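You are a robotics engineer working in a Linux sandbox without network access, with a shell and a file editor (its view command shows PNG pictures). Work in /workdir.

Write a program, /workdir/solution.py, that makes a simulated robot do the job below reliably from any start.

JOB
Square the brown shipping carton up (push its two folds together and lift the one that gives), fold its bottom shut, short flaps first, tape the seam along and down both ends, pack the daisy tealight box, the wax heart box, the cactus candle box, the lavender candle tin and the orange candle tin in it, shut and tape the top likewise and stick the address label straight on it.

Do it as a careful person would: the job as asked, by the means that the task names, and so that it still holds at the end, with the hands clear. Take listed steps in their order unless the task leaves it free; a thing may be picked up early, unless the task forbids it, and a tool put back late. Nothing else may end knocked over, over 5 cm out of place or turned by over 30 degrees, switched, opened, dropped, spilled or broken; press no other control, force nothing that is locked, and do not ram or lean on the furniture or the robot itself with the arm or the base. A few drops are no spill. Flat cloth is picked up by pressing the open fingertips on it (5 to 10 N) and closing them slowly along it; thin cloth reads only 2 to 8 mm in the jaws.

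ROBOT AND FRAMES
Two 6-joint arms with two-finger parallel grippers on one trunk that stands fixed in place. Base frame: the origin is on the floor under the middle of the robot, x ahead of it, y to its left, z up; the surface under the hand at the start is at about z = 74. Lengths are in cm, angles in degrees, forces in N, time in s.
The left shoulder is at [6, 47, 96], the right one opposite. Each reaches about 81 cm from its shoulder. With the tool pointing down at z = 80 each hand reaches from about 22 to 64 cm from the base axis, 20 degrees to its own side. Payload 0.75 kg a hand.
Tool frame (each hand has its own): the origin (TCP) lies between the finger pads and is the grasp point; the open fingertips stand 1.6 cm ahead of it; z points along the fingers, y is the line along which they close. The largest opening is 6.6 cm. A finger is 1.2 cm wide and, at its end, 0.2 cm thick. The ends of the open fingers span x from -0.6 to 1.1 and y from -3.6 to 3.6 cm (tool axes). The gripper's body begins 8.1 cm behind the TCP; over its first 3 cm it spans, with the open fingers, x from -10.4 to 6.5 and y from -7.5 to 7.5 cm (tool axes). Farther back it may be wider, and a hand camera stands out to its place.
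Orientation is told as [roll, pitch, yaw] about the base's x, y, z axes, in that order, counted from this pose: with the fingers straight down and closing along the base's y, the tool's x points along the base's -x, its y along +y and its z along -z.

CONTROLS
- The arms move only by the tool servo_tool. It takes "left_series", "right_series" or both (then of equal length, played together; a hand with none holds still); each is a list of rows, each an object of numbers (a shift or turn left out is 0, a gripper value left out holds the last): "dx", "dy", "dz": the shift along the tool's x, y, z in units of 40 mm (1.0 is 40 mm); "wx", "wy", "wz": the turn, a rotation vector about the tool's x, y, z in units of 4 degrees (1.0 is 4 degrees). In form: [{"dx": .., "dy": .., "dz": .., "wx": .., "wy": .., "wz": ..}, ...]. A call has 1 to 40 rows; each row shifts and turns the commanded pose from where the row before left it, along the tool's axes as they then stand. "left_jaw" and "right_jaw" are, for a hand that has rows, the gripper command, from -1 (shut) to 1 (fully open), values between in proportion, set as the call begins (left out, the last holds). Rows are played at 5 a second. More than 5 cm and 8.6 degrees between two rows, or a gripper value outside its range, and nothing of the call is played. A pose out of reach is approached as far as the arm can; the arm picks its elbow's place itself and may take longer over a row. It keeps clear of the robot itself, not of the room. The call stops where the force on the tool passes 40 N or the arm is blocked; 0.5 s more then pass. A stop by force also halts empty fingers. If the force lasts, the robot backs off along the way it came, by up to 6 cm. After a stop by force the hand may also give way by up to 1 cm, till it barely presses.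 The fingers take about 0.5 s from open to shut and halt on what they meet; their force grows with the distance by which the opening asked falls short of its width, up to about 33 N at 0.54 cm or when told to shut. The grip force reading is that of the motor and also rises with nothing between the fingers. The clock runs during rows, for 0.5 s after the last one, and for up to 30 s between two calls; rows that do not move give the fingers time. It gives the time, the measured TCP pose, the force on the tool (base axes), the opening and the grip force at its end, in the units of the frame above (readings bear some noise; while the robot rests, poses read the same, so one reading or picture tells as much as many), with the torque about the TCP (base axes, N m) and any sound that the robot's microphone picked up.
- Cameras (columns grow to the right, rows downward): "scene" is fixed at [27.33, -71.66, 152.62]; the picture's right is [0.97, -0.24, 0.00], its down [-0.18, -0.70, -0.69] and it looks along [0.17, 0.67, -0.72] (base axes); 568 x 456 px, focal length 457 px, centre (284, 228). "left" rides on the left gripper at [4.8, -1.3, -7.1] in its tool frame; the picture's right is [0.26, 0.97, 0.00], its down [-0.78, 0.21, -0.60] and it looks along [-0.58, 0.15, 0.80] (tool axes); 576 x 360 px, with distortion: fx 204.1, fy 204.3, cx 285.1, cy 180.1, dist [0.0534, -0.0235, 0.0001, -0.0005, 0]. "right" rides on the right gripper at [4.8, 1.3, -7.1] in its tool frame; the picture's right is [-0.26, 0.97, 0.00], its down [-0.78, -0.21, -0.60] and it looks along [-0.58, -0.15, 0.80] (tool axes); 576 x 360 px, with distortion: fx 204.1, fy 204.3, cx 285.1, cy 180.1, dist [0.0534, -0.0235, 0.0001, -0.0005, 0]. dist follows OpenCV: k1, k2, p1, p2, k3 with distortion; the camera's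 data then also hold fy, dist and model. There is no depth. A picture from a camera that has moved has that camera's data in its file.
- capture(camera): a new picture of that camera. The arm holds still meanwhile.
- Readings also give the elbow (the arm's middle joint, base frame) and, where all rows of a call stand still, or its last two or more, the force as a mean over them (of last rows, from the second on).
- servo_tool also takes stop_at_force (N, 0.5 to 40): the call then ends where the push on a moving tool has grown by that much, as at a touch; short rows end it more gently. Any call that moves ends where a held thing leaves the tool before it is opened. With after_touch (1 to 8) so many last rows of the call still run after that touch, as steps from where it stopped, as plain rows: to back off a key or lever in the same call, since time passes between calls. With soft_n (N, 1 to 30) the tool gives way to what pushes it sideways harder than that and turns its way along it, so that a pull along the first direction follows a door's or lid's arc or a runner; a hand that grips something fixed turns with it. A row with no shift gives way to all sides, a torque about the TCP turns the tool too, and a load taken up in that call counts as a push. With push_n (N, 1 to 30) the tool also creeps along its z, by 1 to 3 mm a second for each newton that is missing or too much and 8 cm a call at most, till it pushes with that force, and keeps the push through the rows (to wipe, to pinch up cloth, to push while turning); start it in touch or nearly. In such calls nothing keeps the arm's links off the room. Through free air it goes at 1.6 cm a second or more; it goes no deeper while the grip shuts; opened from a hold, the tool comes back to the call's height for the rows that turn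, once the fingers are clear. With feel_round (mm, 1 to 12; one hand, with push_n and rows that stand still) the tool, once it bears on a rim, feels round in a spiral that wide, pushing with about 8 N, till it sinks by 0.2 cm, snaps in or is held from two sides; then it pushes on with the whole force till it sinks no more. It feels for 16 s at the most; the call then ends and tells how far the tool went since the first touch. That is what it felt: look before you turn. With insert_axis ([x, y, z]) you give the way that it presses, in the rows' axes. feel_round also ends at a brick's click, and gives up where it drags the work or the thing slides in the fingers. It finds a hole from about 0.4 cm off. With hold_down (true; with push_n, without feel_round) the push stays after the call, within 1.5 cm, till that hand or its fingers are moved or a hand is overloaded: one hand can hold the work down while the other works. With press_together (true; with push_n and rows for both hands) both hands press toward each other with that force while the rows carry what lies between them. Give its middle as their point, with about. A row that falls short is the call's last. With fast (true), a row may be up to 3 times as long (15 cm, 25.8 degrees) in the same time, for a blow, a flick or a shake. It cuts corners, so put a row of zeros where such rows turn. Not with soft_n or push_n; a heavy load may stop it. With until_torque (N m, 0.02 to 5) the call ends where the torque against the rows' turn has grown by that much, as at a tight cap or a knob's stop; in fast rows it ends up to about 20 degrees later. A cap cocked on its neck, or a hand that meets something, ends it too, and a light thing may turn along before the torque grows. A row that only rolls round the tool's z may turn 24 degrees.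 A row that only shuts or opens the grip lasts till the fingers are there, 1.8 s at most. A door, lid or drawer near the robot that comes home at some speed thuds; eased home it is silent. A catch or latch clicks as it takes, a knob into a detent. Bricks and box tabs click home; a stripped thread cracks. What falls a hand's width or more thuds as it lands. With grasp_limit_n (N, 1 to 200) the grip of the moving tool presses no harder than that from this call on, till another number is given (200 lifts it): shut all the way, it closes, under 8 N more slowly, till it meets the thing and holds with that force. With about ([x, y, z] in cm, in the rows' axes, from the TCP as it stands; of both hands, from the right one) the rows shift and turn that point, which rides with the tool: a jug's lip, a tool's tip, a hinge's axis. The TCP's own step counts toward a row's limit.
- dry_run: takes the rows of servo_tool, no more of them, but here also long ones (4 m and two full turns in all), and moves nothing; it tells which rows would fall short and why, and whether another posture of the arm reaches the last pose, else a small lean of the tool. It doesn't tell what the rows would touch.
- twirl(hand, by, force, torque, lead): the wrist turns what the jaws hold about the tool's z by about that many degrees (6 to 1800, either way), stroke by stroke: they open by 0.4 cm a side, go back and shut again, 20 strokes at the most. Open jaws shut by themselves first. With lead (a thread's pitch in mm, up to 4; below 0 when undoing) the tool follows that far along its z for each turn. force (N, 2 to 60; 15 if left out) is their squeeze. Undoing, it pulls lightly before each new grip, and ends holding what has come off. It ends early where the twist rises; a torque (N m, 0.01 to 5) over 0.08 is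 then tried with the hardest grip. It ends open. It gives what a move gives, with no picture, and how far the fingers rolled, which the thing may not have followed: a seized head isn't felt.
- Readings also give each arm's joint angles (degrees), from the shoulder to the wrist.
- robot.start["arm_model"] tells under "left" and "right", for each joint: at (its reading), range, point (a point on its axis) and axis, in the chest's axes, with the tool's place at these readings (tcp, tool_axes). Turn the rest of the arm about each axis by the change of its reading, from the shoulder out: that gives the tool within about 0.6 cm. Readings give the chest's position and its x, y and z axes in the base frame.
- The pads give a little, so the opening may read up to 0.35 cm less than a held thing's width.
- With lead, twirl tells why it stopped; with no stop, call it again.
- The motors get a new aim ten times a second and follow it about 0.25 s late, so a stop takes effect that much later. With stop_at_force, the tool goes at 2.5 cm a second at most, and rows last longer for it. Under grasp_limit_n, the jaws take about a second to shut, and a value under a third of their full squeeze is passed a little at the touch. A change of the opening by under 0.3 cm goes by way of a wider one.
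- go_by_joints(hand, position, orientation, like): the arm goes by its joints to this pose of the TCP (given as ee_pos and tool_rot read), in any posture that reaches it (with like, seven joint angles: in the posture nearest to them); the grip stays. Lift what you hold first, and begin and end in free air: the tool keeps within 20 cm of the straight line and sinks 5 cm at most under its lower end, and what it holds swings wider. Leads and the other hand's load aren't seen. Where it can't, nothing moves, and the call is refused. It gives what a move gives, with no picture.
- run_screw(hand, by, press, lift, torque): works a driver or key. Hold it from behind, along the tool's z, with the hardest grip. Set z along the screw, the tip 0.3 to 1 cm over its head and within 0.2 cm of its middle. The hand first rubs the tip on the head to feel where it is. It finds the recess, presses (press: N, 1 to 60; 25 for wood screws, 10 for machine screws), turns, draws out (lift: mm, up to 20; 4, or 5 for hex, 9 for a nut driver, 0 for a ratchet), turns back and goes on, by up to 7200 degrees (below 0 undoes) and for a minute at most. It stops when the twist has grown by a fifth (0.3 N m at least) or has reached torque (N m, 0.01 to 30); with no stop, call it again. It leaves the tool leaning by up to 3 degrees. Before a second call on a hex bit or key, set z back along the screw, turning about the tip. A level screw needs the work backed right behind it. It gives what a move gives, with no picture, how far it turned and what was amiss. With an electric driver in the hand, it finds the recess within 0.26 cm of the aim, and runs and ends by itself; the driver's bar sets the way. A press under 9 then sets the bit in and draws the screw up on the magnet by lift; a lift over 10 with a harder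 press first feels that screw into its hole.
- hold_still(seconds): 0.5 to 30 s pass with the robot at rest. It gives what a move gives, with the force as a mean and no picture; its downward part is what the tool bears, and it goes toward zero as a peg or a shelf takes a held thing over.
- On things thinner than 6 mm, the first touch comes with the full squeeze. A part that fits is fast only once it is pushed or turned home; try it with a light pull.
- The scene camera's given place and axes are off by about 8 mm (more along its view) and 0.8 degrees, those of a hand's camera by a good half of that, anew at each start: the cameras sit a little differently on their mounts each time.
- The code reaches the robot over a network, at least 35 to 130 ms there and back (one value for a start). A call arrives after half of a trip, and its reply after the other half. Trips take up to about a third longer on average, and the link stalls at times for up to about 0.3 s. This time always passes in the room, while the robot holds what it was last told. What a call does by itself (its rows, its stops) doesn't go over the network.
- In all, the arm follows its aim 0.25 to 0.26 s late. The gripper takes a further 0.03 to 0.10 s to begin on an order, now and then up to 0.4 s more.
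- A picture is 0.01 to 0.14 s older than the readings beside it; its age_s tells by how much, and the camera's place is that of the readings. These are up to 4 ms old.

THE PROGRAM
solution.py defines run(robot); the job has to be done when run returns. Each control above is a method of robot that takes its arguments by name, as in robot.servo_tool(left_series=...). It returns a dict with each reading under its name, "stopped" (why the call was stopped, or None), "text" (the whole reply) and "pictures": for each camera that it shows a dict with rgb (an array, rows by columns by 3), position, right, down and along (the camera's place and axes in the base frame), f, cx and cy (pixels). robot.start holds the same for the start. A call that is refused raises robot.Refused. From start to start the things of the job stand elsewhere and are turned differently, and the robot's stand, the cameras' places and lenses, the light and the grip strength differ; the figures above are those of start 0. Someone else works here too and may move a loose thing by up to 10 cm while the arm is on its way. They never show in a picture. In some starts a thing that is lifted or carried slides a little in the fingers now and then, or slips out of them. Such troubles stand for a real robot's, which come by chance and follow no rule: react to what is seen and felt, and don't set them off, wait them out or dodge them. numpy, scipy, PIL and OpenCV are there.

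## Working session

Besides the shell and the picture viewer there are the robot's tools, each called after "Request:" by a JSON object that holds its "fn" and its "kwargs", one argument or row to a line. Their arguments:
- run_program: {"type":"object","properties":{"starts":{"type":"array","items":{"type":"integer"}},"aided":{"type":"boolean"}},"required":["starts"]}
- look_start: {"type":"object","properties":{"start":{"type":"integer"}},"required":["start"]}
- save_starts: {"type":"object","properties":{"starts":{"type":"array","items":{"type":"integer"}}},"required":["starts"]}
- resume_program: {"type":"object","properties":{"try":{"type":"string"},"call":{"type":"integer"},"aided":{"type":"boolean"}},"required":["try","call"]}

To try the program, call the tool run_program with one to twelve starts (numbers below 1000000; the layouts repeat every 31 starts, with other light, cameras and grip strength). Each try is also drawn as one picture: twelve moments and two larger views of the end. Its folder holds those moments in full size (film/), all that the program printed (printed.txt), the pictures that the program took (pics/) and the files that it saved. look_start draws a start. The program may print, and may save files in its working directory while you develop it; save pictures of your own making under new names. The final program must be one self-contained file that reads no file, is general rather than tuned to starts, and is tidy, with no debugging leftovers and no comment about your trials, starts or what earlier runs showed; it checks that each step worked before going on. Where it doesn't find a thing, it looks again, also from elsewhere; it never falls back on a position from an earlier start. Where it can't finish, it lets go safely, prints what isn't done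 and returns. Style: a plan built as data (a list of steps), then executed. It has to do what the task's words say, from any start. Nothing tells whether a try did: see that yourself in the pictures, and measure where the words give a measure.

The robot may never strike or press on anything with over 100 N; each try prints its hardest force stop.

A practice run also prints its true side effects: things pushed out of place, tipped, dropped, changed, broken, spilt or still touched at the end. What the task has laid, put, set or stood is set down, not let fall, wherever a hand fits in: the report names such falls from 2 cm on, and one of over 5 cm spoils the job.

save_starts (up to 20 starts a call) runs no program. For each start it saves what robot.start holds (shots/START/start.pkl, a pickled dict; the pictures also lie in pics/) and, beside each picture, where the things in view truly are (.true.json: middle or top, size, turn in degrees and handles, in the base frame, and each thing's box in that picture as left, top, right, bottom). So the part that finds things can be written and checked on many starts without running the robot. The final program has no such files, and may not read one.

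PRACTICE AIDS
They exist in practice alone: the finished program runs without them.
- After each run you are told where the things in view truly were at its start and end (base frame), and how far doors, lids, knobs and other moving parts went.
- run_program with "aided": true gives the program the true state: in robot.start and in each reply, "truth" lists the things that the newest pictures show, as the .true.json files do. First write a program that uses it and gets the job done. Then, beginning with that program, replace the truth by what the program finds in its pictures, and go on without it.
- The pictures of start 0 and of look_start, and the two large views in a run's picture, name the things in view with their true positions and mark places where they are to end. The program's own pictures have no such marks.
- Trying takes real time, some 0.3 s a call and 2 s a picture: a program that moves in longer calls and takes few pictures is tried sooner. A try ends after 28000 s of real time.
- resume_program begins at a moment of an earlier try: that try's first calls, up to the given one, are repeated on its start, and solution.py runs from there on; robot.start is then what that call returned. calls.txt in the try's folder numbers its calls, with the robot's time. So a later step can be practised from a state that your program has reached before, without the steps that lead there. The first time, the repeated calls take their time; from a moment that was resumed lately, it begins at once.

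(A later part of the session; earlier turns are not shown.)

```bash
cd /workdir && cat src/a_geometry.py src/b_arm.py src/c_motion.py
```

```text
"""Erect a flat shipping carton, tape its bottom, pack five goods, tape the top and stick the label on.

Lengths are in cm, angles in degrees, forces in N and torques in N m. PLAN, at the end of the file, lists the steps.
"""
import copy
import functools
import itertools
from dataclasses import dataclass, field, replace

import cv2
import numpy as np
from scipy.ndimage import map_coordinates
from scipy.spatial.distance import cdist
from scipy.spatial.transform import Rotation


class Trouble(Exception):
    """A step did not work out."""


# ---------------------------------------------------------------------------------------------------------------------
# Geometry
# ---------------------------------------------------------------------------------------------------------------------

X, Y, Z = np.eye(3)
SIDES = (1, -1)
TABLE = 74.0


def vec(*values):
    return np.array(values, float)


def unit(a):
    return a / np.linalg.norm(a, axis=-1, keepdims=True)


def sin(degrees):
    return np.sin(np.radians(degrees))


def cos(degrees):
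    return np.cos(np.radians(degrees))


def atan2(y, x):
    return np.degrees(np.arctan2(y, x))


def wrap(degrees, period=360):
    return (degrees + period / 2) % period - period / 2


def turn(axis, degrees):
    """The rotation about an axis; a stack of rotations for an array of angles."""
    x, y, z = axis / np.sqrt(axis @ axis)
    skew = np.array([[0, -z, y], [z, 0, -x], [-y, x, 0]])
    angle = np.asarray(degrees, float)[..., None, None]
    return np.eye(3) + sin(angle) * skew + (1 - cos(angle)) * (skew @ skew)


def from_rotvec(degrees):
    return Rotation.from_rotvec(np.radians(degrees)).as_matrix()


def to_rotvec(axes):
    return np.degrees(Rotation.from_matrix(axes).as_rotvec())


def angle_between(a, b):
    """The angle of the turn between two sets of axes, or stacks of them."""
    return np.degrees(np.arccos(np.clip(((a * b).sum((-1, -2)) - 1) / 2, -1, 1)))


def axes_along(z, y):
    """Axes with the given z and a y as near as can be to the given one."""
    z = unit(z)
    y = unit(y - z * (z @ y))
    return np.c_[np.cross(y, z), y, z]


class Pose:
    """A place p and axes R. Poses compose with @; called with points, a pose carries them out of its own frame."""

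    def __init__(self, p=(0, 0, 0), R=np.eye(3)):
        self.p, self.R = np.array(p, float), np.array(R, float)

    def __matmul__(self, other):
        return Pose(self(other.p), self.R @ other.R)

    def __call__(self, *points):
        return self.p + np.asarray(points[0] if len(points) == 1 else points, float) @ self.R.T

    def local(self, points):
        return (points - self.p) @ self.R

    def inverse(self):
        return Pose(-self.p @ self.R, self.R.T)

    def shifted(self, by):
        return Pose(self.p + by, self.R)

    def toward(self, other, share):
        return Pose(self.p + share * (other.p - self.p), self.R @ from_rotvec(share * to_rotvec(self.R.T @ other.R)))

    @property
    def yaw(self):
        return atan2(self.R[1, 0], self.R[0, 0])


def level(x, y, z, yaw):
    return Pose((x, y, z), turn(Z, yaw))


@dataclass(eq=False)
class Block:
    """A box-shaped obstacle."""
    pose: Pose
    half: tuple

    def distance(self, points):
        beyond = np.abs(self.pose.local(points)) - self.half
        outside = np.maximum(beyond, 0)
        inside = np.minimum(np.maximum(np.maximum(beyond[..., 0], beyond[..., 1]), beyond[..., 2]), 0)
        return np.sqrt(np.einsum("...i,...i", outside, outside)) + inside

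    def pierced(self, eye, points, until=np.inf):
        """Whether the lines of sight from an eye through points meet the block, within a share of the way to them."""
        origin, rays = self.pose.local(eye), (points - eye) @ self.pose.R + 1e-9
        middle, half = -origin / rays, np.abs(self.half / rays)
        return np.maximum((middle - half).max(-1), 0) < np.minimum((middle + half).min(-1), until)


class Balls:
    """An obstacle made of balls, such as an arm."""

    def __init__(self, centres, radii):
        self.centres, self.radii = centres.reshape(-1, 3), radii
        self.pose, self.half = Pose(self.centres.mean(0)), np.ptp(self.centres, axis=0)

    def distance(self, points):
        return (cdist(points.reshape(-1, 3), self.centres) - self.radii).min(1).reshape(points.shape[:-1])


def placed(blocks, pose):
    return [Block(pose @ block.pose, block.half) for block in blocks]


def lattice(*ticks):
    return np.stack(np.meshgrid(*ticks, indexing="ij"), -1).reshape(-1, len(ticks)).astype(float)


# ---------------------------------------------------------------------------------------------------------------------
# The arms: kinematics, hull, softness
# ---------------------------------------------------------------------------------------------------------------------

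UPPER_ARM, FOREARM, HAND, ELBOW_KINK = 30.59, 30.0, 20.0, 11.3
REACH = 59.8
JOINT_LOW, JOINT_HIGH = vec(-80, -60, 20, -168, -100, -168), vec(120, 69, 172, 168, 122, 168)
STIFFNESS = vec(2.0, 2.7, 4.5, 1.3, 1.0, 0.3)  # N m per degree
FINGERTIP, WIDE, SHUT = 1.6, 6.6, 0.3
POINTING_DOWN = np.diag([-1.0, 1.0, -1.0])


def fingertip_at(point, axes, x=0.25, y=0.0):
    """The tool pose that puts a place on the line of the fingertips at a point."""
    return Pose(point - axes @ vec(x, y, FINGERTIP), axes)


class Arm:
    """One arm. Joint angles and poses are true ones: readings plus the errors that calibration has found."""

    def __init__(self, name):
        self.name = name
        self.sign = 1 if name == "right" else -1
        self.zero_error = np.zeros(6)
        self.base_error = np.zeros(3)
        self.q = np.zeros(6)          # where the joints are meant to be
        self.give = np.zeros(6)       # how far beyond that they are commanded, in order to press
        self.rubbing = np.zeros(6)    # which way each joint's friction is loaded, from -1 to 1
        self.command = Pose()         # the pose that the robot was last told, in its own reckoning
        self.opening = WIDE
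        self.load = np.zeros((0, 4))  # balls (x, y, z, radius) that cover the held thing, in the tool frame

    @property
    def shoulder(self):
        return vec(6, -47 * self.sign, 96) + self.base_error

    def links(self, q):
        """Elbow, wrist and tool axes for joint angles, or for a stack of them."""
        waist = turn(Z, self.sign * q[..., 0])
        elbow = self.shoulder + UPPER_ARM * (waist @ turn(Y, q[..., 1] + ELBOW_KINK))[..., 2]
        forearm = waist @ turn(Y, q[..., 1] + q[..., 2])
        tool = forearm @ turn(Z, self.sign * q[..., 3]) @ turn(Y, q[..., 4]) @ turn(Z, self.sign * q[..., 5])
        return elbow, elbow + FOREARM * forearm[..., 2], tool

    def pose_at(self, q):
        _, wrist, tool = self.links(q)
        return Pose(wrist + HAND * tool[:, 2], tool)

    @property
    def pose(self):
        return self.pose_at(self.q)

    def solve(self, p, R):
        """Joint angles, with the wrist bent downward, and the shoulder-to-wrist distance for stacks of tool poses."""
        wrist = p - HAND * R[..., 2] - self.shoulder
        stretch = np.linalg.norm(wrist, axis=-1)
        heading = atan2(wrist[..., 1], wrist[..., 0])
        bend = np.degrees(np.arccos(np.clip(
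            (stretch ** 2 - UPPER_ARM ** 2 - FOREARM ** 2) / (2 * UPPER_ARM * FOREARM), -1, 1)))
        lean = (atan2(np.hypot(wrist[..., 0], wrist[..., 1]), wrist[..., 2])
                - atan2(FOREARM * sin(bend), UPPER_ARM + FOREARM * cos(bend)))
        rest = np.swapaxes(turn(Z, heading) @ turn(Y, lean + bend), -1, -2) @ R
        return np.stack([self.sign * heading, lean - ELBOW_KINK, bend + ELBOW_KINK,
                         self.sign * atan2(rest[..., 1, 2], rest[..., 0, 2]),
                         np.degrees(np.arccos(np.clip(rest[..., 2, 2], -1, 1))),
                         self.sign * atan2(rest[..., 2, 1], -rest[..., 2, 0])], -1), stretch

    def joints_for(self, pose, like=None):
        """Joint angles for a pose; with like, in that one of the wrist's two postures which is nearer to these."""
        q, stretch = self.solve(pose.p, pose.R)
        if like is not None:
            flipped = vec(*q[:3], wrap(q[3] + 180), -q[4], wrap(q[5] + 180))
            q = min(q, flipped, key=lambda option: np.abs(option - like).sum())
        if stretch > REACH or (q < JOINT_LOW).any() or (q > JOINT_HIGH).any():
            raise Trouble(f"the {self.name} arm does not reach {pose.p.round(1)} (joints {q.round()})")
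        return q

    @staticmethod
    def comfort(q, stretch):
        """How far postures are from the arm's limits and from a straight wrist, on the scale of a clearance."""
        wrist_limit = np.where(np.abs(q[..., 5]) > 125, 100, 120)
        return np.min([(REACH - 0.3 - stretch) * 0.7, (68 - q[..., 1]) / 3, (155 - q[..., 2]) / 6,
                       (150 - np.abs(q[..., 3])) / 8, (q[..., 4] - 10) / 8, (wrist_limit - q[..., 4]) / 5,
                       (165 - np.abs(q[..., 5])) / 8], 0)

    def comfort_at(self, pose):
        return self.comfort(*self.solve(pose.p, pose.R))

    def give_for(self, q, force, moment):
        """How far beyond q the joints must be commanded for the tool to exert a force and a moment."""
        _, wrist, tool = self.links(q + np.r_[np.zeros((1, 6)), np.eye(6) * 0.01])
        places = (wrist + HAND * tool[..., 2]) / 100
        work = (places[1:] - places[0]) @ force + np.radians(to_rotvec(tool[1:] @ tool[0].T)) @ moment
        return work / np.radians(0.01) / STIFFNESS

    def softness(self, q):
        """By how much the joints sag under the arm's weight, and by how much they stick."""
        elbow, wrist, tool = self.links(q)
        outward = turn(Z, self.sign * q[0])[:, 0]
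        weight = (0.079 * (elbow - self.shoulder) + 0.113 * (wrist - self.shoulder) + 0.74 * tool[:, 2]) @ outward
        return vec(0, 0.17 * weight, -0.1, 0, 0.15, 0), vec(0.15, 0.68 + 0.11 * abs(weight), 0.6, 0.3, 0.35, 0.3)

    def command_for(self, q):
        """The pose to tell the robot so that the joints come to rest at q."""
        sag, friction = self.softness(q)
        return self.pose_at(q - self.zero_error - sag + friction * self.rubbing).shifted(-self.base_error)

    def hand_balls(self, opening):
        """Balls (x, y, z, radius) that cover the hand, in the tool frame."""
        finger = [(0.25, 0.2, 0.9, 0.7), (0.2, 0.5, -1.3, 1.0), (0.1, 0.9, -3.5, 1.5), (-1.2, 1.3, -6, 1.5),
                  (1.2, 1.3, -6, 1.5)]
        fingers = [(x, side * (opening / 2 + y), z, radius) for x, y, z, radius in finger for side in SIDES]
        rail = [(x, y, -9.3, 1.7) for x in (-2, 2) for y in (-6, -3, 0, 3, 6)]
        bracket = [(x, y, z, 1.8) for x, z in ((-8, -12.2), (-10.2, -11.3)) for y in (-1.2, 1.2)]
        rest = [(-5, 0, -12.3, 2.4), (4.9, 1.3 * self.sign, -8.4, 1.8), (0, 0, -13, 3.2), (0, 0, -17, 3.4),
                (0, 0, -20, 3.6)]
        return np.array(fingers + rail + bracket + rest)

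    def hull(self, q, balls):
        """Centres and radii of balls that cover the hand and the arm, for a stack of joint angles."""
        elbow, wrist, tool = self.links(q)
        hand = wrist[:, None] + (balls[:, :3] + HAND * Z) @ np.swapaxes(tool, 1, 2)
        shares = np.linspace(0, 1, 7)[1:, None]
        forearm = wrist[:, None] + (elbow - wrist)[:, None] * shares
        return np.concatenate([hand, forearm], 1), np.r_[balls[:, 3], 3, 3, 3, 3.5, 4, 5]

    def obstacle(self, q, opening):
        """The arm with its load, as the other arm has to keep clear of it."""
        centres, radii = self.hull(q[None], np.r_[self.hand_balls(opening), self.load])
        return Balls(centres, radii + 0.8)


# ---------------------------------------------------------------------------------------------------------------------
# Moving
# ---------------------------------------------------------------------------------------------------------------------

ROWS_PER_SECOND, ROWS_PER_CALL = 5, 40
AMPLE = 1.5  # a gap beyond which more room is of no further use
ATTITUDES = np.array([turn(Z, heading) @ turn(Y, lean) @ turn(Z, roll - heading) @ POINTING_DOWN
                      for lean in range(0, 91, 6)
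                      for heading in np.linspace(0, 360, max(1, int(40 * sin(lean))), endpoint=False)
                      for roll in range(0, 360, 15)])


@dataclass
class Press:
    """A waypoint at which the tool is to exert a force and a moment."""
    pose: Pose
    force: np.ndarray = field(default_factory=lambda: np.zeros(3))
    moment: np.ndarray = field(default_factory=lambda: np.zeros(3))


def gap_to(obstacles, centres, radii):
    """The least gap, as far as it matters, between balls and obstacles, for each set of centres."""
    gap = np.full(centres.shape[:-1], 12.0)
    low, high = centres.reshape(-1, 3).min(0), centres.reshape(-1, 3).max(0)
    for block in obstacles:
        extent = np.abs(block.pose.R) @ block.half + 9
        if (block.pose.p + extent > low).all() and (block.pose.p - extent < high).all():
            gap = np.minimum(gap, block.distance(centres))
    return (gap - radii).min(-1)


def touching(point, normal, axes, opening=0.0):
    """The tool's place, or a stack of places, at which the foremost corner of its fingertips meets a surface."""
    proud = 0.6 * np.abs(axes[..., 0] @ normal) + (opening / 2 + 0.2) * np.abs(axes[..., 1] @ normal)
    return point + proud[..., None] * normal - axes @ vec(0.25, 0, FINGERTIP)


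def touch(point, normal, axes, force=0.0):
    """The waypoint at which the fingertips push square on a surface."""
    return Press(Pose(touching(point, normal, axes), axes), -force * normal)


def astride(line, normal, leans=range(-75, 76, 5)):
    """The attitudes that put both fingertips on a line in a surface."""
    return np.array([turn(line, lean) @ axes_along(-normal, side * line) for side in SIDES for lean in leans])


@dataclass
class Stage:
    """A moment of a stroke: the tool poses that would serve, what is in the way, and a cost for each pose."""
    places: np.ndarray
    attitudes: np.ndarray
    obstacles: list
    cost: np.ndarray = 0.0


def choose_attitudes(arm, stages, opening):
    """One attitude for each stage, with room for the hand, easy postures and little turning; and the least ease."""
    balls = arm.hand_balls(opening)
    balls[:, 3] -= np.clip(1.5 + 0.2 * balls[:, 2], 0, 2) + (balls[:, 2] > 0)
    trail = []
    for stage in stages:
        q, stretch = arm.solve(stage.places, stage.attitudes)
        ease = np.minimum(arm.comfort(q, stretch), AMPLE)
        near = np.flatnonzero(ease > ease.max() - 3)
        q, cost = q[near], np.broadcast_to(stage.cost, len(ease))[near]
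        ease = np.minimum(ease[near], gap_to(stage.obstacles, *arm.hull(q, balls)))
        cost = cost + (AMPLE - ease) * (1 + AMPLE - ease) + np.abs(q[:, [3, 5]]).sum(1) / 2000
        kept = np.flatnonzero(cost < cost.min() + 6)
        kept = kept[np.argsort(cost[kept])[:1200]]
        q, ease, cost, attitudes, before = q[kept], ease[kept], cost[kept], stage.attitudes[near[kept]], None
        if trail:
            last_q, _, last_cost, last_attitudes, _ = trail[-1]
            total = (last_cost + 5 * cdist(attitudes.reshape(-1, 9), last_attitudes.reshape(-1, 9), "sqeuclidean")
                     + np.maximum(cdist(q, last_q, "chebyshev") - 50, 0) / 4)
            before, cost = total.argmin(1), cost + total.min(1)
        trail.append((q, ease, cost, attitudes, before))
    index, chosen, least = np.argmin(trail[-1][2]), [], AMPLE
    for _, ease, _, attitudes, before in reversed(trail):
        chosen.insert(0, attitudes[index])
        least = min(least, ease[index])
        index = None if before is None else before[index]
    return chosen, least


def attitude_at(value, keys, attitudes):
    """The attitude at a value between rising keys."""
    mark = np.interp(value, keys, np.arange(len(keys)))
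    return Pose(R=attitudes[int(mark)]).toward(Pose(R=attitudes[int(np.ceil(mark))]), mark % 1).R


class Body:
    """Both arms and the link to the robot."""

    def __init__(self, robot):
        self.robot = robot
        self.reading = robot.start
        self.heard = ""
        self.left, self.right = self.arms = Arm("left"), Arm("right")
        for arm in self.arms:
            arm.q = self.joints(arm)
            droop = arm.q[[1, 2, 4]].sum() - 180
            arm.command = Pose(arm.pose_at(arm.q - droop * vec(0, 0.78, 0.22, 0, 0, 0)).p, POINTING_DOWN)

    def other(self, arm):
        return self.left if arm is self.right else self.right

    def joints(self, arm):
        return np.delete(self.reading[f"{arm.name}_joint angles"], 2) + arm.zero_error

    def tool(self, arm):
        """Where the tool truly is."""
        return arm.pose_at(self.joints(arm))

    def width(self, arm):
        return self.reading[f"{arm.name}_grip_width"]

    def play(self, tracks, jaws=None, **options):
        """Send each arm along its track, a list of (joint angles, give) with one entry a row."""
        commands = {}
        for arm, track in tracks.items():
            commands[arm] = [arm.command]
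            for q, give in track:
                arm.rubbing = np.clip(arm.rubbing + (q - arm.q) / 0.25, -1, 1)
                arm.q, arm.give = q, give
                commands[arm].append(arm.command_for(q + give))
            arm.command = commands[arm][-1]
        steps = {arm: [a.inverse() @ b for a, b in zip(poses, poses[1:])] for arm, poses in commands.items()}
        rows = {arm: [] for arm in tracks}
        for together in zip(*steps.values()):
            parts = 1 + int(max(max(np.linalg.norm(s.p) / 4.9, angle_between(s.R, np.eye(3)) / 8.4) for s in together))
            for arm, step in zip(steps, together):
                poses = [Pose().toward(step, part / parts) for part in range(parts + 1)]
                for a, b in zip(poses, poses[1:]):
                    row = np.r_[a.local(b.p), to_rotvec(a.R.T @ b.R)] / 4
                    rows[arm].append(dict(zip(("dx", "dy", "dz", "wx", "wy", "wz"), row.tolist())))
        for arm, opening in (jaws or {}).items():
            arm.opening = opening
            options[f"{arm.name}_jaw"] = float(np.clip(2 * opening / WIDE - 1, -1, 1))
        self.heard = ""
        for begin in range(0, max(map(len, rows.values())), ROWS_PER_CALL):
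            series = {f"{arm.name}_series": row[begin:begin + ROWS_PER_CALL] for arm, row in rows.items()}
            self.reading = self.robot.servo_tool(**series, **options)
            text = self.reading["text"]
            self.heard += " ".join(line for line in text.split("\n") if line.startswith("heard"))
            if self.reading["stopped"] or "out of reach" in text:
                missed = max(np.linalg.norm(self.lag(arm)) for arm in tracks)
                for arm in tracks:
                    arm.q, arm.give = self.joints(arm), np.zeros(6)
                    arm.rubbing = np.divide(*arm.softness(arm.q)) * bool(self.reading["stopped"])
                    arm.command = arm.command_for(arm.q)
                if self.reading["stopped"] or missed > 1.5:
                    raise Trouble(f"a move ended early: {self.reading['stopped'] or 'out of reach'}")
                return

    def anchor(self, arm, drift=0.3):
        """Take the arm, which must hang free, to be meant where it is.

        Of the way by which it has missed its aim, a share is put down to drift of the command, the rest to friction.
        """
        q = self.joints(arm)
        arm.rubbing = np.clip(arm.rubbing + (1 - drift) * (arm.q + arm.give - q) / arm.softness(q)[1], -1.4, 1.4)
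        arm.q, arm.give = q, np.zeros(6)
        arm.command = arm.command_for(q)

    def stroke(self, paths, speed=5.0, turn_rate=30.0, dwell=0.0, **options):
        """Move tools in step along straight lines through waypoints, each a Pose or a Press, and dwell at the last."""
        tracks = {arm: [(arm.q, arm.give)] for arm in paths}
        for waypoints in zip(*paths.values()):
            goals = [goal if isinstance(goal, Press) else Press(goal) for goal in waypoints]
            starts = [arm.pose_at(tracks[arm][-1][0]) for arm in paths]
            seconds = max(max(np.linalg.norm(goal.pose.p - start.p) / speed,
                              angle_between(goal.pose.R, start.R) / turn_rate) for goal, start in zip(goals, starts))
            ends = [arm.give_for(arm.joints_for(goal.pose, tracks[arm][-1][0]), goal.force, goal.moment)
                    for arm, goal in zip(paths, goals)]
            seconds = max(seconds, *(np.abs(end - tracks[arm][-1][1]).max() / 3 for arm, end in zip(paths, ends)))
            shares = np.linspace(0, 1, 2 + int(seconds * ROWS_PER_SECOND))[1:]
            for arm, start, goal, end in zip(paths, starts, goals, ends):
                give = tracks[arm][-1][1]
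                for share in shares:
                    q = arm.joints_for(start.toward(goal.pose, share), tracks[arm][-1][0])
                    tracks[arm].append((q, give + share * (end - give)))
        rest = round(dwell * ROWS_PER_SECOND)
        self.play({arm: track[1:] + track[-1:] * rest for arm, track in tracks.items()}, **options)

    def move(self, arm, *waypoints, **options):
        self.stroke({arm: waypoints}, **options)

    def together(self, *moments, **options):
        """Move both tools through moments, each a waypoint for either arm."""
        self.stroke({arm: [moment[arm] for moment in moments] for arm in self.arms}, **options)

    def settle(self, arm, pose, tolerance=0.2, **options):
        """Move to a pose in free air, and make up for what the soft joints leave over."""
        for _ in range(3):
            self.move(arm, pose, **options)
            self.anchor(arm, 0.8)
            if np.linalg.norm(arm.pose.p - pose.p) < tolerance:
                break

    def lag(self, arm):
        """How far the tool is from where it is meant to be."""
        return self.tool(arm).p - arm.pose.p

    def wait(self, seconds):
        self.reading = self.robot.hold_still(seconds=seconds)

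    def set_jaws(self, arm, opening, seconds=0.4, **options):
        self.play({arm: [(arm.q, arm.give)] * round(seconds * ROWS_PER_SECOND)}, {arm: opening}, **options)

    def clearance(self, arm, q, obstacles, opening):
        """The least gap around the arm and its load, the other arm included, for a stack of joint angles."""
        other = self.other(arm)
        return gap_to([*obstacles, other.obstacle(other.q, other.opening)],
                      *arm.hull(q, np.r_[arm.hand_balls(opening), arm.load]))

    def ease(self, arm, places, attitudes, obstacles, opening):
        """For a stack of tool poses, the lesser of comfort and clearance, and the joint angles."""
        q, stretch = arm.solve(places, attitudes)
        ease = arm.comfort(q, stretch)
        usable = ease > 0
        if usable.any():
            ease[usable] = np.minimum(ease[usable], self.clearance(arm, q[usable], obstacles, opening))
        return ease, q

    def route(self, arm, goal, obstacles, opening, room=2.5):
        """Joint angles to pass on the way to goal, found by jiggling two via points until the way is clear."""
        weights = vec(1, 1, 0.8, 0.35, 0.35, 0.25)
        at_start, at_goal = self.clearance(arm, np.array([arm.q, goal]), obstacles, opening)

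        def judge(vias):
            nodes = np.array([arm.q, *vias, goal])
            marks = np.r_[0, np.cumsum(np.linalg.norm(np.diff(nodes, axis=0) * weights, axis=1))]
            along = np.linspace(0, marks[-1], int(marks[-1] / 2) + 3)
            q = np.array([np.interp(along, marks, joint) for joint in nodes.T]).T
            needed = np.minimum(room, np.minimum(at_start + 0.15 * along, at_goal + 0.15 * along[::-1]) - 0.1)
            lack = np.maximum(needed - self.clearance(arm, q, obstacles, opening), 0)
            return marks[-1] + 40 * lack.max() + 3 * lack.sum(), (lack - 0.6 * np.maximum(needed, 0.8)).max(), lack.max()

        chance = np.random.default_rng(0)
        straight = np.array([arm.q + (goal - arm.q) * share for share in (0.25, 0.75)])
        for raised in (0, 15, 30, 45):
            best = straight - raised * vec(0, 1, 0.3, 0, 0, 0)
            verdict = judge(best)
            for attempt in range(400):
                if verdict[2] == 0 and (attempt == 0 or attempt > 100):
                    break
                jiggle = chance.normal(size=(chance.choice([1, 2]), 6)) * chance.choice([2, 5, 12]) / weights ** 0.7
                vias = np.clip(best + jiggle * (chance.random((2, 1)) < 0.75),
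                               (-60, -45, 38, -160, 12, -165), (100, 66, 165, 160, 110, 165))
                if (rival := judge(vias)) < verdict:
                    best, verdict = vias, rival
            if verdict[1] <= 0:
                return [*best, goal]
        raise Trouble(f"no clear way for the {arm.name} arm")

    def travel(self, arm, goal, obstacles, opening=None, speed=18.0):
        """Go through free air to a pose or to joint angles."""
        goal = arm.joints_for(goal) if isinstance(goal, Pose) else goal
        nodes = [arm.q, *self.route(arm, goal, obstacles, arm.opening if opening is None else opening)]
        fine = np.concatenate([np.linspace(a, b, 30) for a, b in zip(nodes, nodes[1:])])
        _, wrist, tool = arm.links(fine)
        seconds = np.max([np.linalg.norm(np.diff(wrist + HAND * tool[..., 2], axis=0), axis=1) / speed,
                          angle_between(tool[1:], tool[:-1]) / 38, np.abs(np.diff(fine, axis=0)).max(1) / 60], 0)
        rows = np.r_[0, np.cumsum(seconds)] * ROWS_PER_SECOND
        pace = np.r_[0.35, 0.7, np.ones(int(rows[-1])), 0.75, 0.5, 0.3, 0.15]
        times = np.cumsum(pace) / pace.sum() * rows[-1]
        track = np.array([np.interp(times, rows, joint) for joint in fine.T]).T
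        self.play({arm: [(q, np.zeros(6)) for q in track]}, None if opening is None else {arm: opening})
        self.anchor(arm, 0.2)
```

```bash
cd /workdir && cat src/f_job.py src/j_plan.py
```

```text
# ---------------------------------------------------------------------------------------------------------------------
# What the robot knows of the job, and how it keeps that up to date
# ---------------------------------------------------------------------------------------------------------------------

FREE_DEPTH = 39.0  # of the table, in front of the leaflet and the supplies
REST_POSTURES = lattice(range(0, 81, 10), (-28,), (112,), (0,), (70,), (0,))


class Job:
    def __init__(self, robot):
        self.body = Body(robot)
        self.left, self.right = self.body.arms
        self.scene = Eye("scene")
        self.eyes = {arm: Eye(arm.name, arm) for arm in self.body.arms}
        self.lookout = vec(*robot.start["pictures"]["scene"]["position"])
        self.edge = find_front_edge(View(self.scene, robot.start["pictures"]["scene"], robot.start))
        self.left_edge = 50.0
        self.carton = None
        self.gun, self.feeder, self.label, self.goods = tape_gun(), label_feeder(), address_label(), goods()
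        self.wanted = [self.feeder, *self.goods]  # the things that are still to be fetched
        self.held = {}   # for each hand, the thing that it holds
        self.homes = {}  # for each thing that has been picked up, the tool's way down to where it was
        self.unexplored = []  # where the things that have not been found yet may stand
        self.calibrated = False

    def obstacles(self, *without):
        leaflet = Pose((self.edge + FREE_DEPTH, -17, TABLE), turn(Y, 30)) @ Pose((10, 0, 20))
        fixtures = [TABLE_TOP, PLATFORM, Block(leaflet, (10, 28, 22)),
                    Block(Pose((self.edge + FREE_DEPTH + 14, -85, TABLE)), (15, 21, 22)),
                    Block(Pose((50, -95, TABLE)), (30, 22, 6)), *self.unexplored]
        without = (None, *without, *self.held.values())
        things = [thing for thing in (self.carton, *self.standing()) if thing not in without]
        return [block for block in fixtures if block not in without] + [b for thing in things for b in thing.blocks()]

    def table_spots(self):
        return lattice(self.edge + np.arange(1, FREE_DEPTH + 14, 1.4), np.arange(-70, self.left_edge, 1.4), (TABLE,))

    def look(self, *arms, scene=True):
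        eyes = [self.scene] * scene + [self.eyes[arm] for arm in arms]
        return [View(eye, self.body.robot.capture(camera=eye.name)["pictures"][eye.name], self.body.reading)
                for eye in eyes]

    def shadow(self, arm, q, target):
        """For a stack of joint angles, the share of a target's surroundings that the arm hides from the scene camera."""
        centres, radii = arm.hull(q, arm.hand_balls(WIDE))
        rays = unit(target + lattice(*[(-12, 0, 12)] * 2, (-4, 8)) - self.lookout)
        offsets = centres - self.lookout
        aside = (offsets ** 2).sum(-1, keepdims=True) - (offsets @ rays.T) ** 2
        return (aside < (radii[:, None] + 1) ** 2).any(1).mean(1)

    def rest(self, *arms):
        """Fold arms away, out of the scene camera's sight of the work."""
        for arm in arms:
            cost = self.shadow(arm, REST_POSTURES, vec(self.edge + 18, -12, TABLE + 4)) + REST_POSTURES[:, 0] / 1000
            if np.abs(REST_POSTURES[cost.argmin()] - arm.q).max() > 5:
                self.body.travel(arm, REST_POSTURES[cost.argmin()], self.obstacles())

    def outlooks(self, arm, target, distance):
        """Joint angles, and tool attitudes, from which the hand's camera sees a target past its fingers."""
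        attitudes = ATTITUDES[ATTITUDES[:, 2, 2] < -0.45][::3]
        q, stretch = arm.solve(target - attitudes @ vec(0.28 * (10 - distance), 0, distance), attitudes)
        kept = np.flatnonzero(arm.comfort(q, stretch) > 1)
        if len(kept):
            kept = kept[self.body.clearance(arm, q[kept], self.obstacles(), WIDE) > 4]
        return q[kept], attitudes[kept]

    def face(self, arm, target, distance=20, swerve=0, side=Z):
        """Turn a hand's camera on a target: from a side of it, and about swerve degrees off the present direction."""
        for farther in (0, 6, 14, 25):
            q, attitudes = self.outlooks(arm, target, distance + farther)
            if len(q):
                cost = (np.abs(angle_between(attitudes, arm.pose.R) - swerve) / 200 + attitudes[..., 2] @ side
                        + np.abs(q - arm.q).max(1) / 600 + self.shadow(arm, q, target))
                self.body.travel(arm, q[cost.argmin()], self.obstacles())
                if arm.opening != WIDE and not len(arm.load):
                    self.body.set_jaws(arm, WIDE)
                return

    def standing(self):
        return [thing for thing in (self.gun, self.feeder, *self.goods) if thing.pose]

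    def screened(self, views, thing):
        """The views, knowing that the other things may hide this one."""
        screens = [block for other in (self.carton, *self.standing()) if other is not thing for block in other.blocks()]
        return [view.past(screens) for view in views]

    def is_gone(self, thing, views):
        """Whether one of the views shows that a thing is not where it is thought to be."""
        blocks, paint = thing.parts[0]
        return any(view.votes(paint, thing.pose(core_of(blocks))).mean() < -0.6 for view in self.screened(views, thing))

    def confirm(self, thing, arm):
        """A last look with a hand that is about to take a thing."""
        if self.is_gone(thing, self.look(arm, scene=False)):
            raise Trouble(f"the {thing.name} has been moved")

    def find(self, thing, views):
        """Bring the pose of a thing up to date; where the views do not show it, look again from elsewhere."""
        last = thing.pose
        spots = self.table_spots() + thing.height * Z
        spots = spots[gap_to(self.obstacles(TABLE_TOP, thing, *self.unexplored), spots[:, None], 0) > 0.5]
        spots[self.carton.surrounds(spots)] += FLOOR * Z
        sweep = [last.p] * 2 if last else []
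        sweep += [vec(self.edge + ahead, y, TABLE) for y in ((-55, -30) if thing is self.gun else (15, -10))
                  for ahead in (12, 30)]
        for attempt, target in enumerate([*sweep, None]):
            near = np.linalg.norm(spots - last.p, axis=1) < 14 if last and attempt < 2 else slice(None)
            if pose := find_thing(self.screened(views, thing), thing, spots[near]):
                thing.pose = pose
                return
            if target is not None:
                arm = self.left if target[1] > -5 and thing is not self.gun else self.right
                self.face(arm, target, swerve=50)
                views = self.look(arm)
        raise Trouble(f"the {thing.name} is not to be seen")

    def survey_carton(self, swerve=0, outward=0.0):
        """Step back from the carton and measure it with all cameras: from above, or from farther out toward its ends."""
        for change in (swerve, 50, 50):
            for arm in self.body.arms:
                pose = self.carton.pose
                self.face(arm, pose(-4 * arm.sign, 0, 0), 26, change, Z - outward * arm.sign * pose.R[:, 0])
            views = self.look(*self.body.arms)
            if carton := find_carton(views, self.carton):
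                self.carton = carton
                return views
        raise Trouble("the carton is not to be seen in the shape that it should have")

    def confirm_carton(self):
        """A last look, with the hands about to touch, to see that the carton is still in its place."""
        views = self.look(*self.body.arms)
        expected, carton = self.carton.pose, find_carton(views, self.carton)
        if not carton:
            raise Trouble("the carton is not to be seen")
        if np.linalg.norm(carton.pose.p - expected.p) > 1.2 or angle_between(carton.pose.R, expected.R) > 5:
            self.carton = carton
            raise Trouble("the carton has been moved")


def spot_flat_carton(job):
    """Find the flat carton, its bottom flaps toward the robot, with the scene camera."""
    flat = Carton(Pose(R=turn(X, -90)), skew=88)
    views = job.look()
    spots = job.table_spots()[::2] + (flat.resting().pose.p[2] - TABLE) * Z
    rough = search(views, [(flat.blocks(), CARD_BROWN)], spots, range(48, 133, 6))
    job.carton, matched = calibrate([job.scene], views, flat.at(rough @ flat.pose))
    if matched < 0.6:
        raise Trouble("the flat carton is not to be seen")
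    return views


def learn_arms(job):
    """Picture the flat carton from many sides with each hand, and learn from that where hands and cameras truly are."""
    job.rest(job.right, job.left)
    views, seen_at = spot_flat_carton(job), job.carton.pose
    job.unexplored = [Block(level(*seen_at(side * 57, 0, 0)[:2], TABLE, seen_at.yaw), (40, 60, 7.6)) for side in SIDES]
    for arm in job.body.arms:
        options = [job.outlooks(arm, seen_at(along, 0, 0), distance) for along in (-8, 8) for distance in (15, 24)]
        q, attitudes = (np.concatenate(column) for column in zip(*options))
        chosen = [np.abs(q[:, 5]).argmin()]
        while len(chosen) < 7:
            chosen.append(np.min([angle_between(attitudes, attitudes[index]) + 0.3 * np.abs(q - q[index])[:, :5].sum(1)
                                  for index in chosen], 0).argmax())
        while chosen:
            chosen.sort(key=lambda index: np.abs(q[index] - arm.q).max())
            job.body.travel(arm, q[chosen.pop(0)], job.obstacles(), WIDE)
            views += job.look(arm, scene=False)
        job.rest(arm)
    spot_flat_carton(job)
    if np.linalg.norm(job.carton.pose(12, 0, 0) - seen_at(12, 0, 0)) > 0.6:
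        raise Trouble("the carton has been moved")
    job.carton, matched = calibrate([job.scene, *job.eyes.values()], views, job.carton)
    job.edge = find_front_edge(views[0])
    for arm in job.body.arms:
        job.body.anchor(arm)
    log('   cal', round(matched, 2), job.edge, *(np.r_[a.zero_error, a.base_error].round(1) for a in job.body.arms))
    if matched < 0.75:
        raise Trouble("the pictures of the carton do not agree")
    job.calibrated = True


def survey_table(job):
    """Find the tape gun, the label feeder and the goods."""
    job.face(job.right, vec(job.edge + 20, -52, TABLE))
    job.find(job.gun, job.look(job.right))
    job.rest(job.right)
    views = job.look()
    for ahead in (14, 30) if job.wanted else ():
        job.face(job.left, vec(job.edge + ahead, 14, TABLE), 22, swerve=40)
        views += job.look(job.left, scene=False)
    if job.unexplored:
        job.left_edge = find_table_edge(views, Y, np.arange(50, 10, -0.25), job.edge + np.arange(2, 45))
        log('   left edge', job.left_edge)
    for thing in job.wanted:
        job.find(thing, views)
    job.unexplored = []


# ---------------------------------------------------------------------------------------------------------------------
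# The plan
# ---------------------------------------------------------------------------------------------------------------------

@dataclass
class Step:
    what: str
    action: object
    arguments: tuple = ()
    back: int = 0  # how many of the steps before it have to be done again after a trouble
    needed: bool = True  # for the steps after it


def clear_hands(job):
    job.rest(job.left, job.right)


PLAN = [
    Step("calibrate the arms on the flat carton", learn_arms),
    Step("find the things on the table", survey_table),
    Step("make room for the carton", make_room),
    Step("lay the flat carton within reach", slide_flat_carton, back=1),
    Step("square the carton up", square_up, back=2),
    Step("stand the carton bottom up", stand_bottom_up, back=3),
    Step("fold the bottom's short flaps", fold_short_flaps, (148,)),
    Step("fold the bottom's long flaps", fold_long_flaps),
    Step("tape the bottom", tape_seam, back=1),
    Step("put the tape gun back", return_gun, needed=False),
    Step("check the bottom's tape", check_tape, back=3),
    Step("turn the carton upright", turn_upright),
    Step("open the top wide", open_wide),
    Step("pack the daisy tealight box", pack, (0, Berth((1.5, -2.8), (2.8, -2.8), (9.5, -3), -90, (17,)))),
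    Step("pack the wax heart box", pack, (1, Berth((-1.5, -2.8), (-2.8, -2.8), (-9.5, -3), -90, (17,)))),
    Step("pack the cactus candle box", pack, (2, Berth((-1.5, -4.4), (-1.5, -5), (-1.5, -5), -90, (18,)))),
    Step("pack the lavender candle tin", pack, (3, Berth((-1.6, 4.5), (-1.6, 5.1), (-1.6, 5.1), 90, (18,)))),
    Step("pack the orange candle tin", pack, (4, Berth((3.2, 0.6), (1.9, 0.5), (1.6, 0.7), 90, (7, 14)))),
    Step("bring the carton back to its working place", bring_to, (WORKING_PLACE,)),
    Step("fold the top's short flaps", fold_short_flaps, (141,)),
    Step("fold the top's long flaps", fold_long_flaps),
    Step("tape the top", tape_seam, back=1),
    Step("put the tape gun back", return_gun, needed=False),
    Step("check the top's tape", check_tape, back=3),
    Step("take the address label", take_label),
    Step("lay the address label on the carton", lay_label, back=1),
    Step("press the address label on", press_label),
    Step("take the hands clear", clear_hands),
]


TRIES = 4
ESCAPES = unit(lattice((-1, 0, 1), (-1, 0, 1), (0.3, 1.2, 4)))


def part_hands(job):
    """If the carton is caught between the hands, ease them apart."""
    body = job.body
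    if job.carton and not job.held and all(body.clearance(arm, arm.q[None], job.carton.blocks(), arm.opening)[0] < 1
                                           for arm in body.arms):
        apart = 2 * unit((job.left.pose.p - job.right.pose.p) * (1, 1, 0))
        body.together({arm: arm.pose.shifted(-arm.sign * apart) for arm in body.arms}, speed=1.5)


def back_off(job, arm):
    """Take a hand out into free air, each time in the direction that gains the most room."""
    body, obstacles = job.body, job.obstacles()
    for _ in range(5):
        if body.clearance(arm, arm.q[None], obstacles, arm.opening)[0] > 2:
            break
        q, stretch = arm.solve(arm.pose.p + ESCAPES[:, None] * vec(1.5, 3, 4.5)[:, None], arm.pose.R)
        room = body.clearance(arm, q.reshape(-1, 6), obstacles, arm.opening).reshape(stretch.shape)
        beyond = (stretch > REACH - 0.1) | ((q < JOINT_LOW) | (q > JOINT_HIGH)).any(-1)
        merit = (np.minimum(room, 3) - 20 * beyond).mean(1) + ESCAPES[:, 2]
        body.move(arm, arm.pose.shifted(4.5 * ESCAPES[merit.argmax()]))
    body.anchor(arm)


def let_go(job, arm):
    """Set down what a hand holds, unless it has slipped out. The sticky label is kept."""
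    thing = job.held.get(arm, job.label)
    if thing is job.label:
        return
    try:
        if job.body.width(arm) > 1:
            put_back(job, arm)
    finally:
        if job.body.width(arm) <= 1:
            thing.pose = level(*arm.pose.p[:2], TABLE + thing.height, thing.pose.yaw)
            release(job, arm, arm.pose)


def take_stock(job):
    if job.calibrated:
        job.survey_carton()
        survey_table(job)


def attempt(job, what, action, *arguments):
    """Tells whether an action has worked."""
    try:
        action(job, *arguments)
    except (Trouble, job.body.robot.Refused) as trouble:
        print(f"Could not {what}: {trouble}.")
        dbg(job, ('trouble', trouble))
        return False
    return True


def recover(job):
    attempt(job, "let go of the carton", part_hands)
    job.carton = job.carton and job.carton.released()
    for action in (back_off, let_go):
        for arm in (job.right, job.left):
            attempt(job, f"free the {arm.name} hand", action, arm)
    attempt(job, "see how things stand", take_stock)


def execute(job, plan, index=0):
    """Carry out the steps; returns those that are not done."""
    troubles, left_out = [0] * len(plan), []
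    while index < len(plan):
        step = plan[index]
        if attempt(job, step.what, step.action, *step.arguments):
            index += 1
            dbg(job, ('mark', index), False)
            continue
        recover(job)
        troubles[index] += 1
        if troubles[index] < TRIES:
            index -= step.back
        elif step.needed:
            break
        else:
            left_out.append(step)
            index += 1
    return left_out + plan[index:]


def run(robot):
    job = Job(robot)
    undone = execute(job, PLAN)
    if undone:
        for arm in list(job.held):
            attempt(job, f"set the {job.held[arm].name} down", put_back, arm)
        attempt(job, "take the hands clear", clear_hands)
        print("Not done: " + "; ".join(step.what for step in undone) + ".")
    else:
        print("The carton is packed, taped and labelled.")
```

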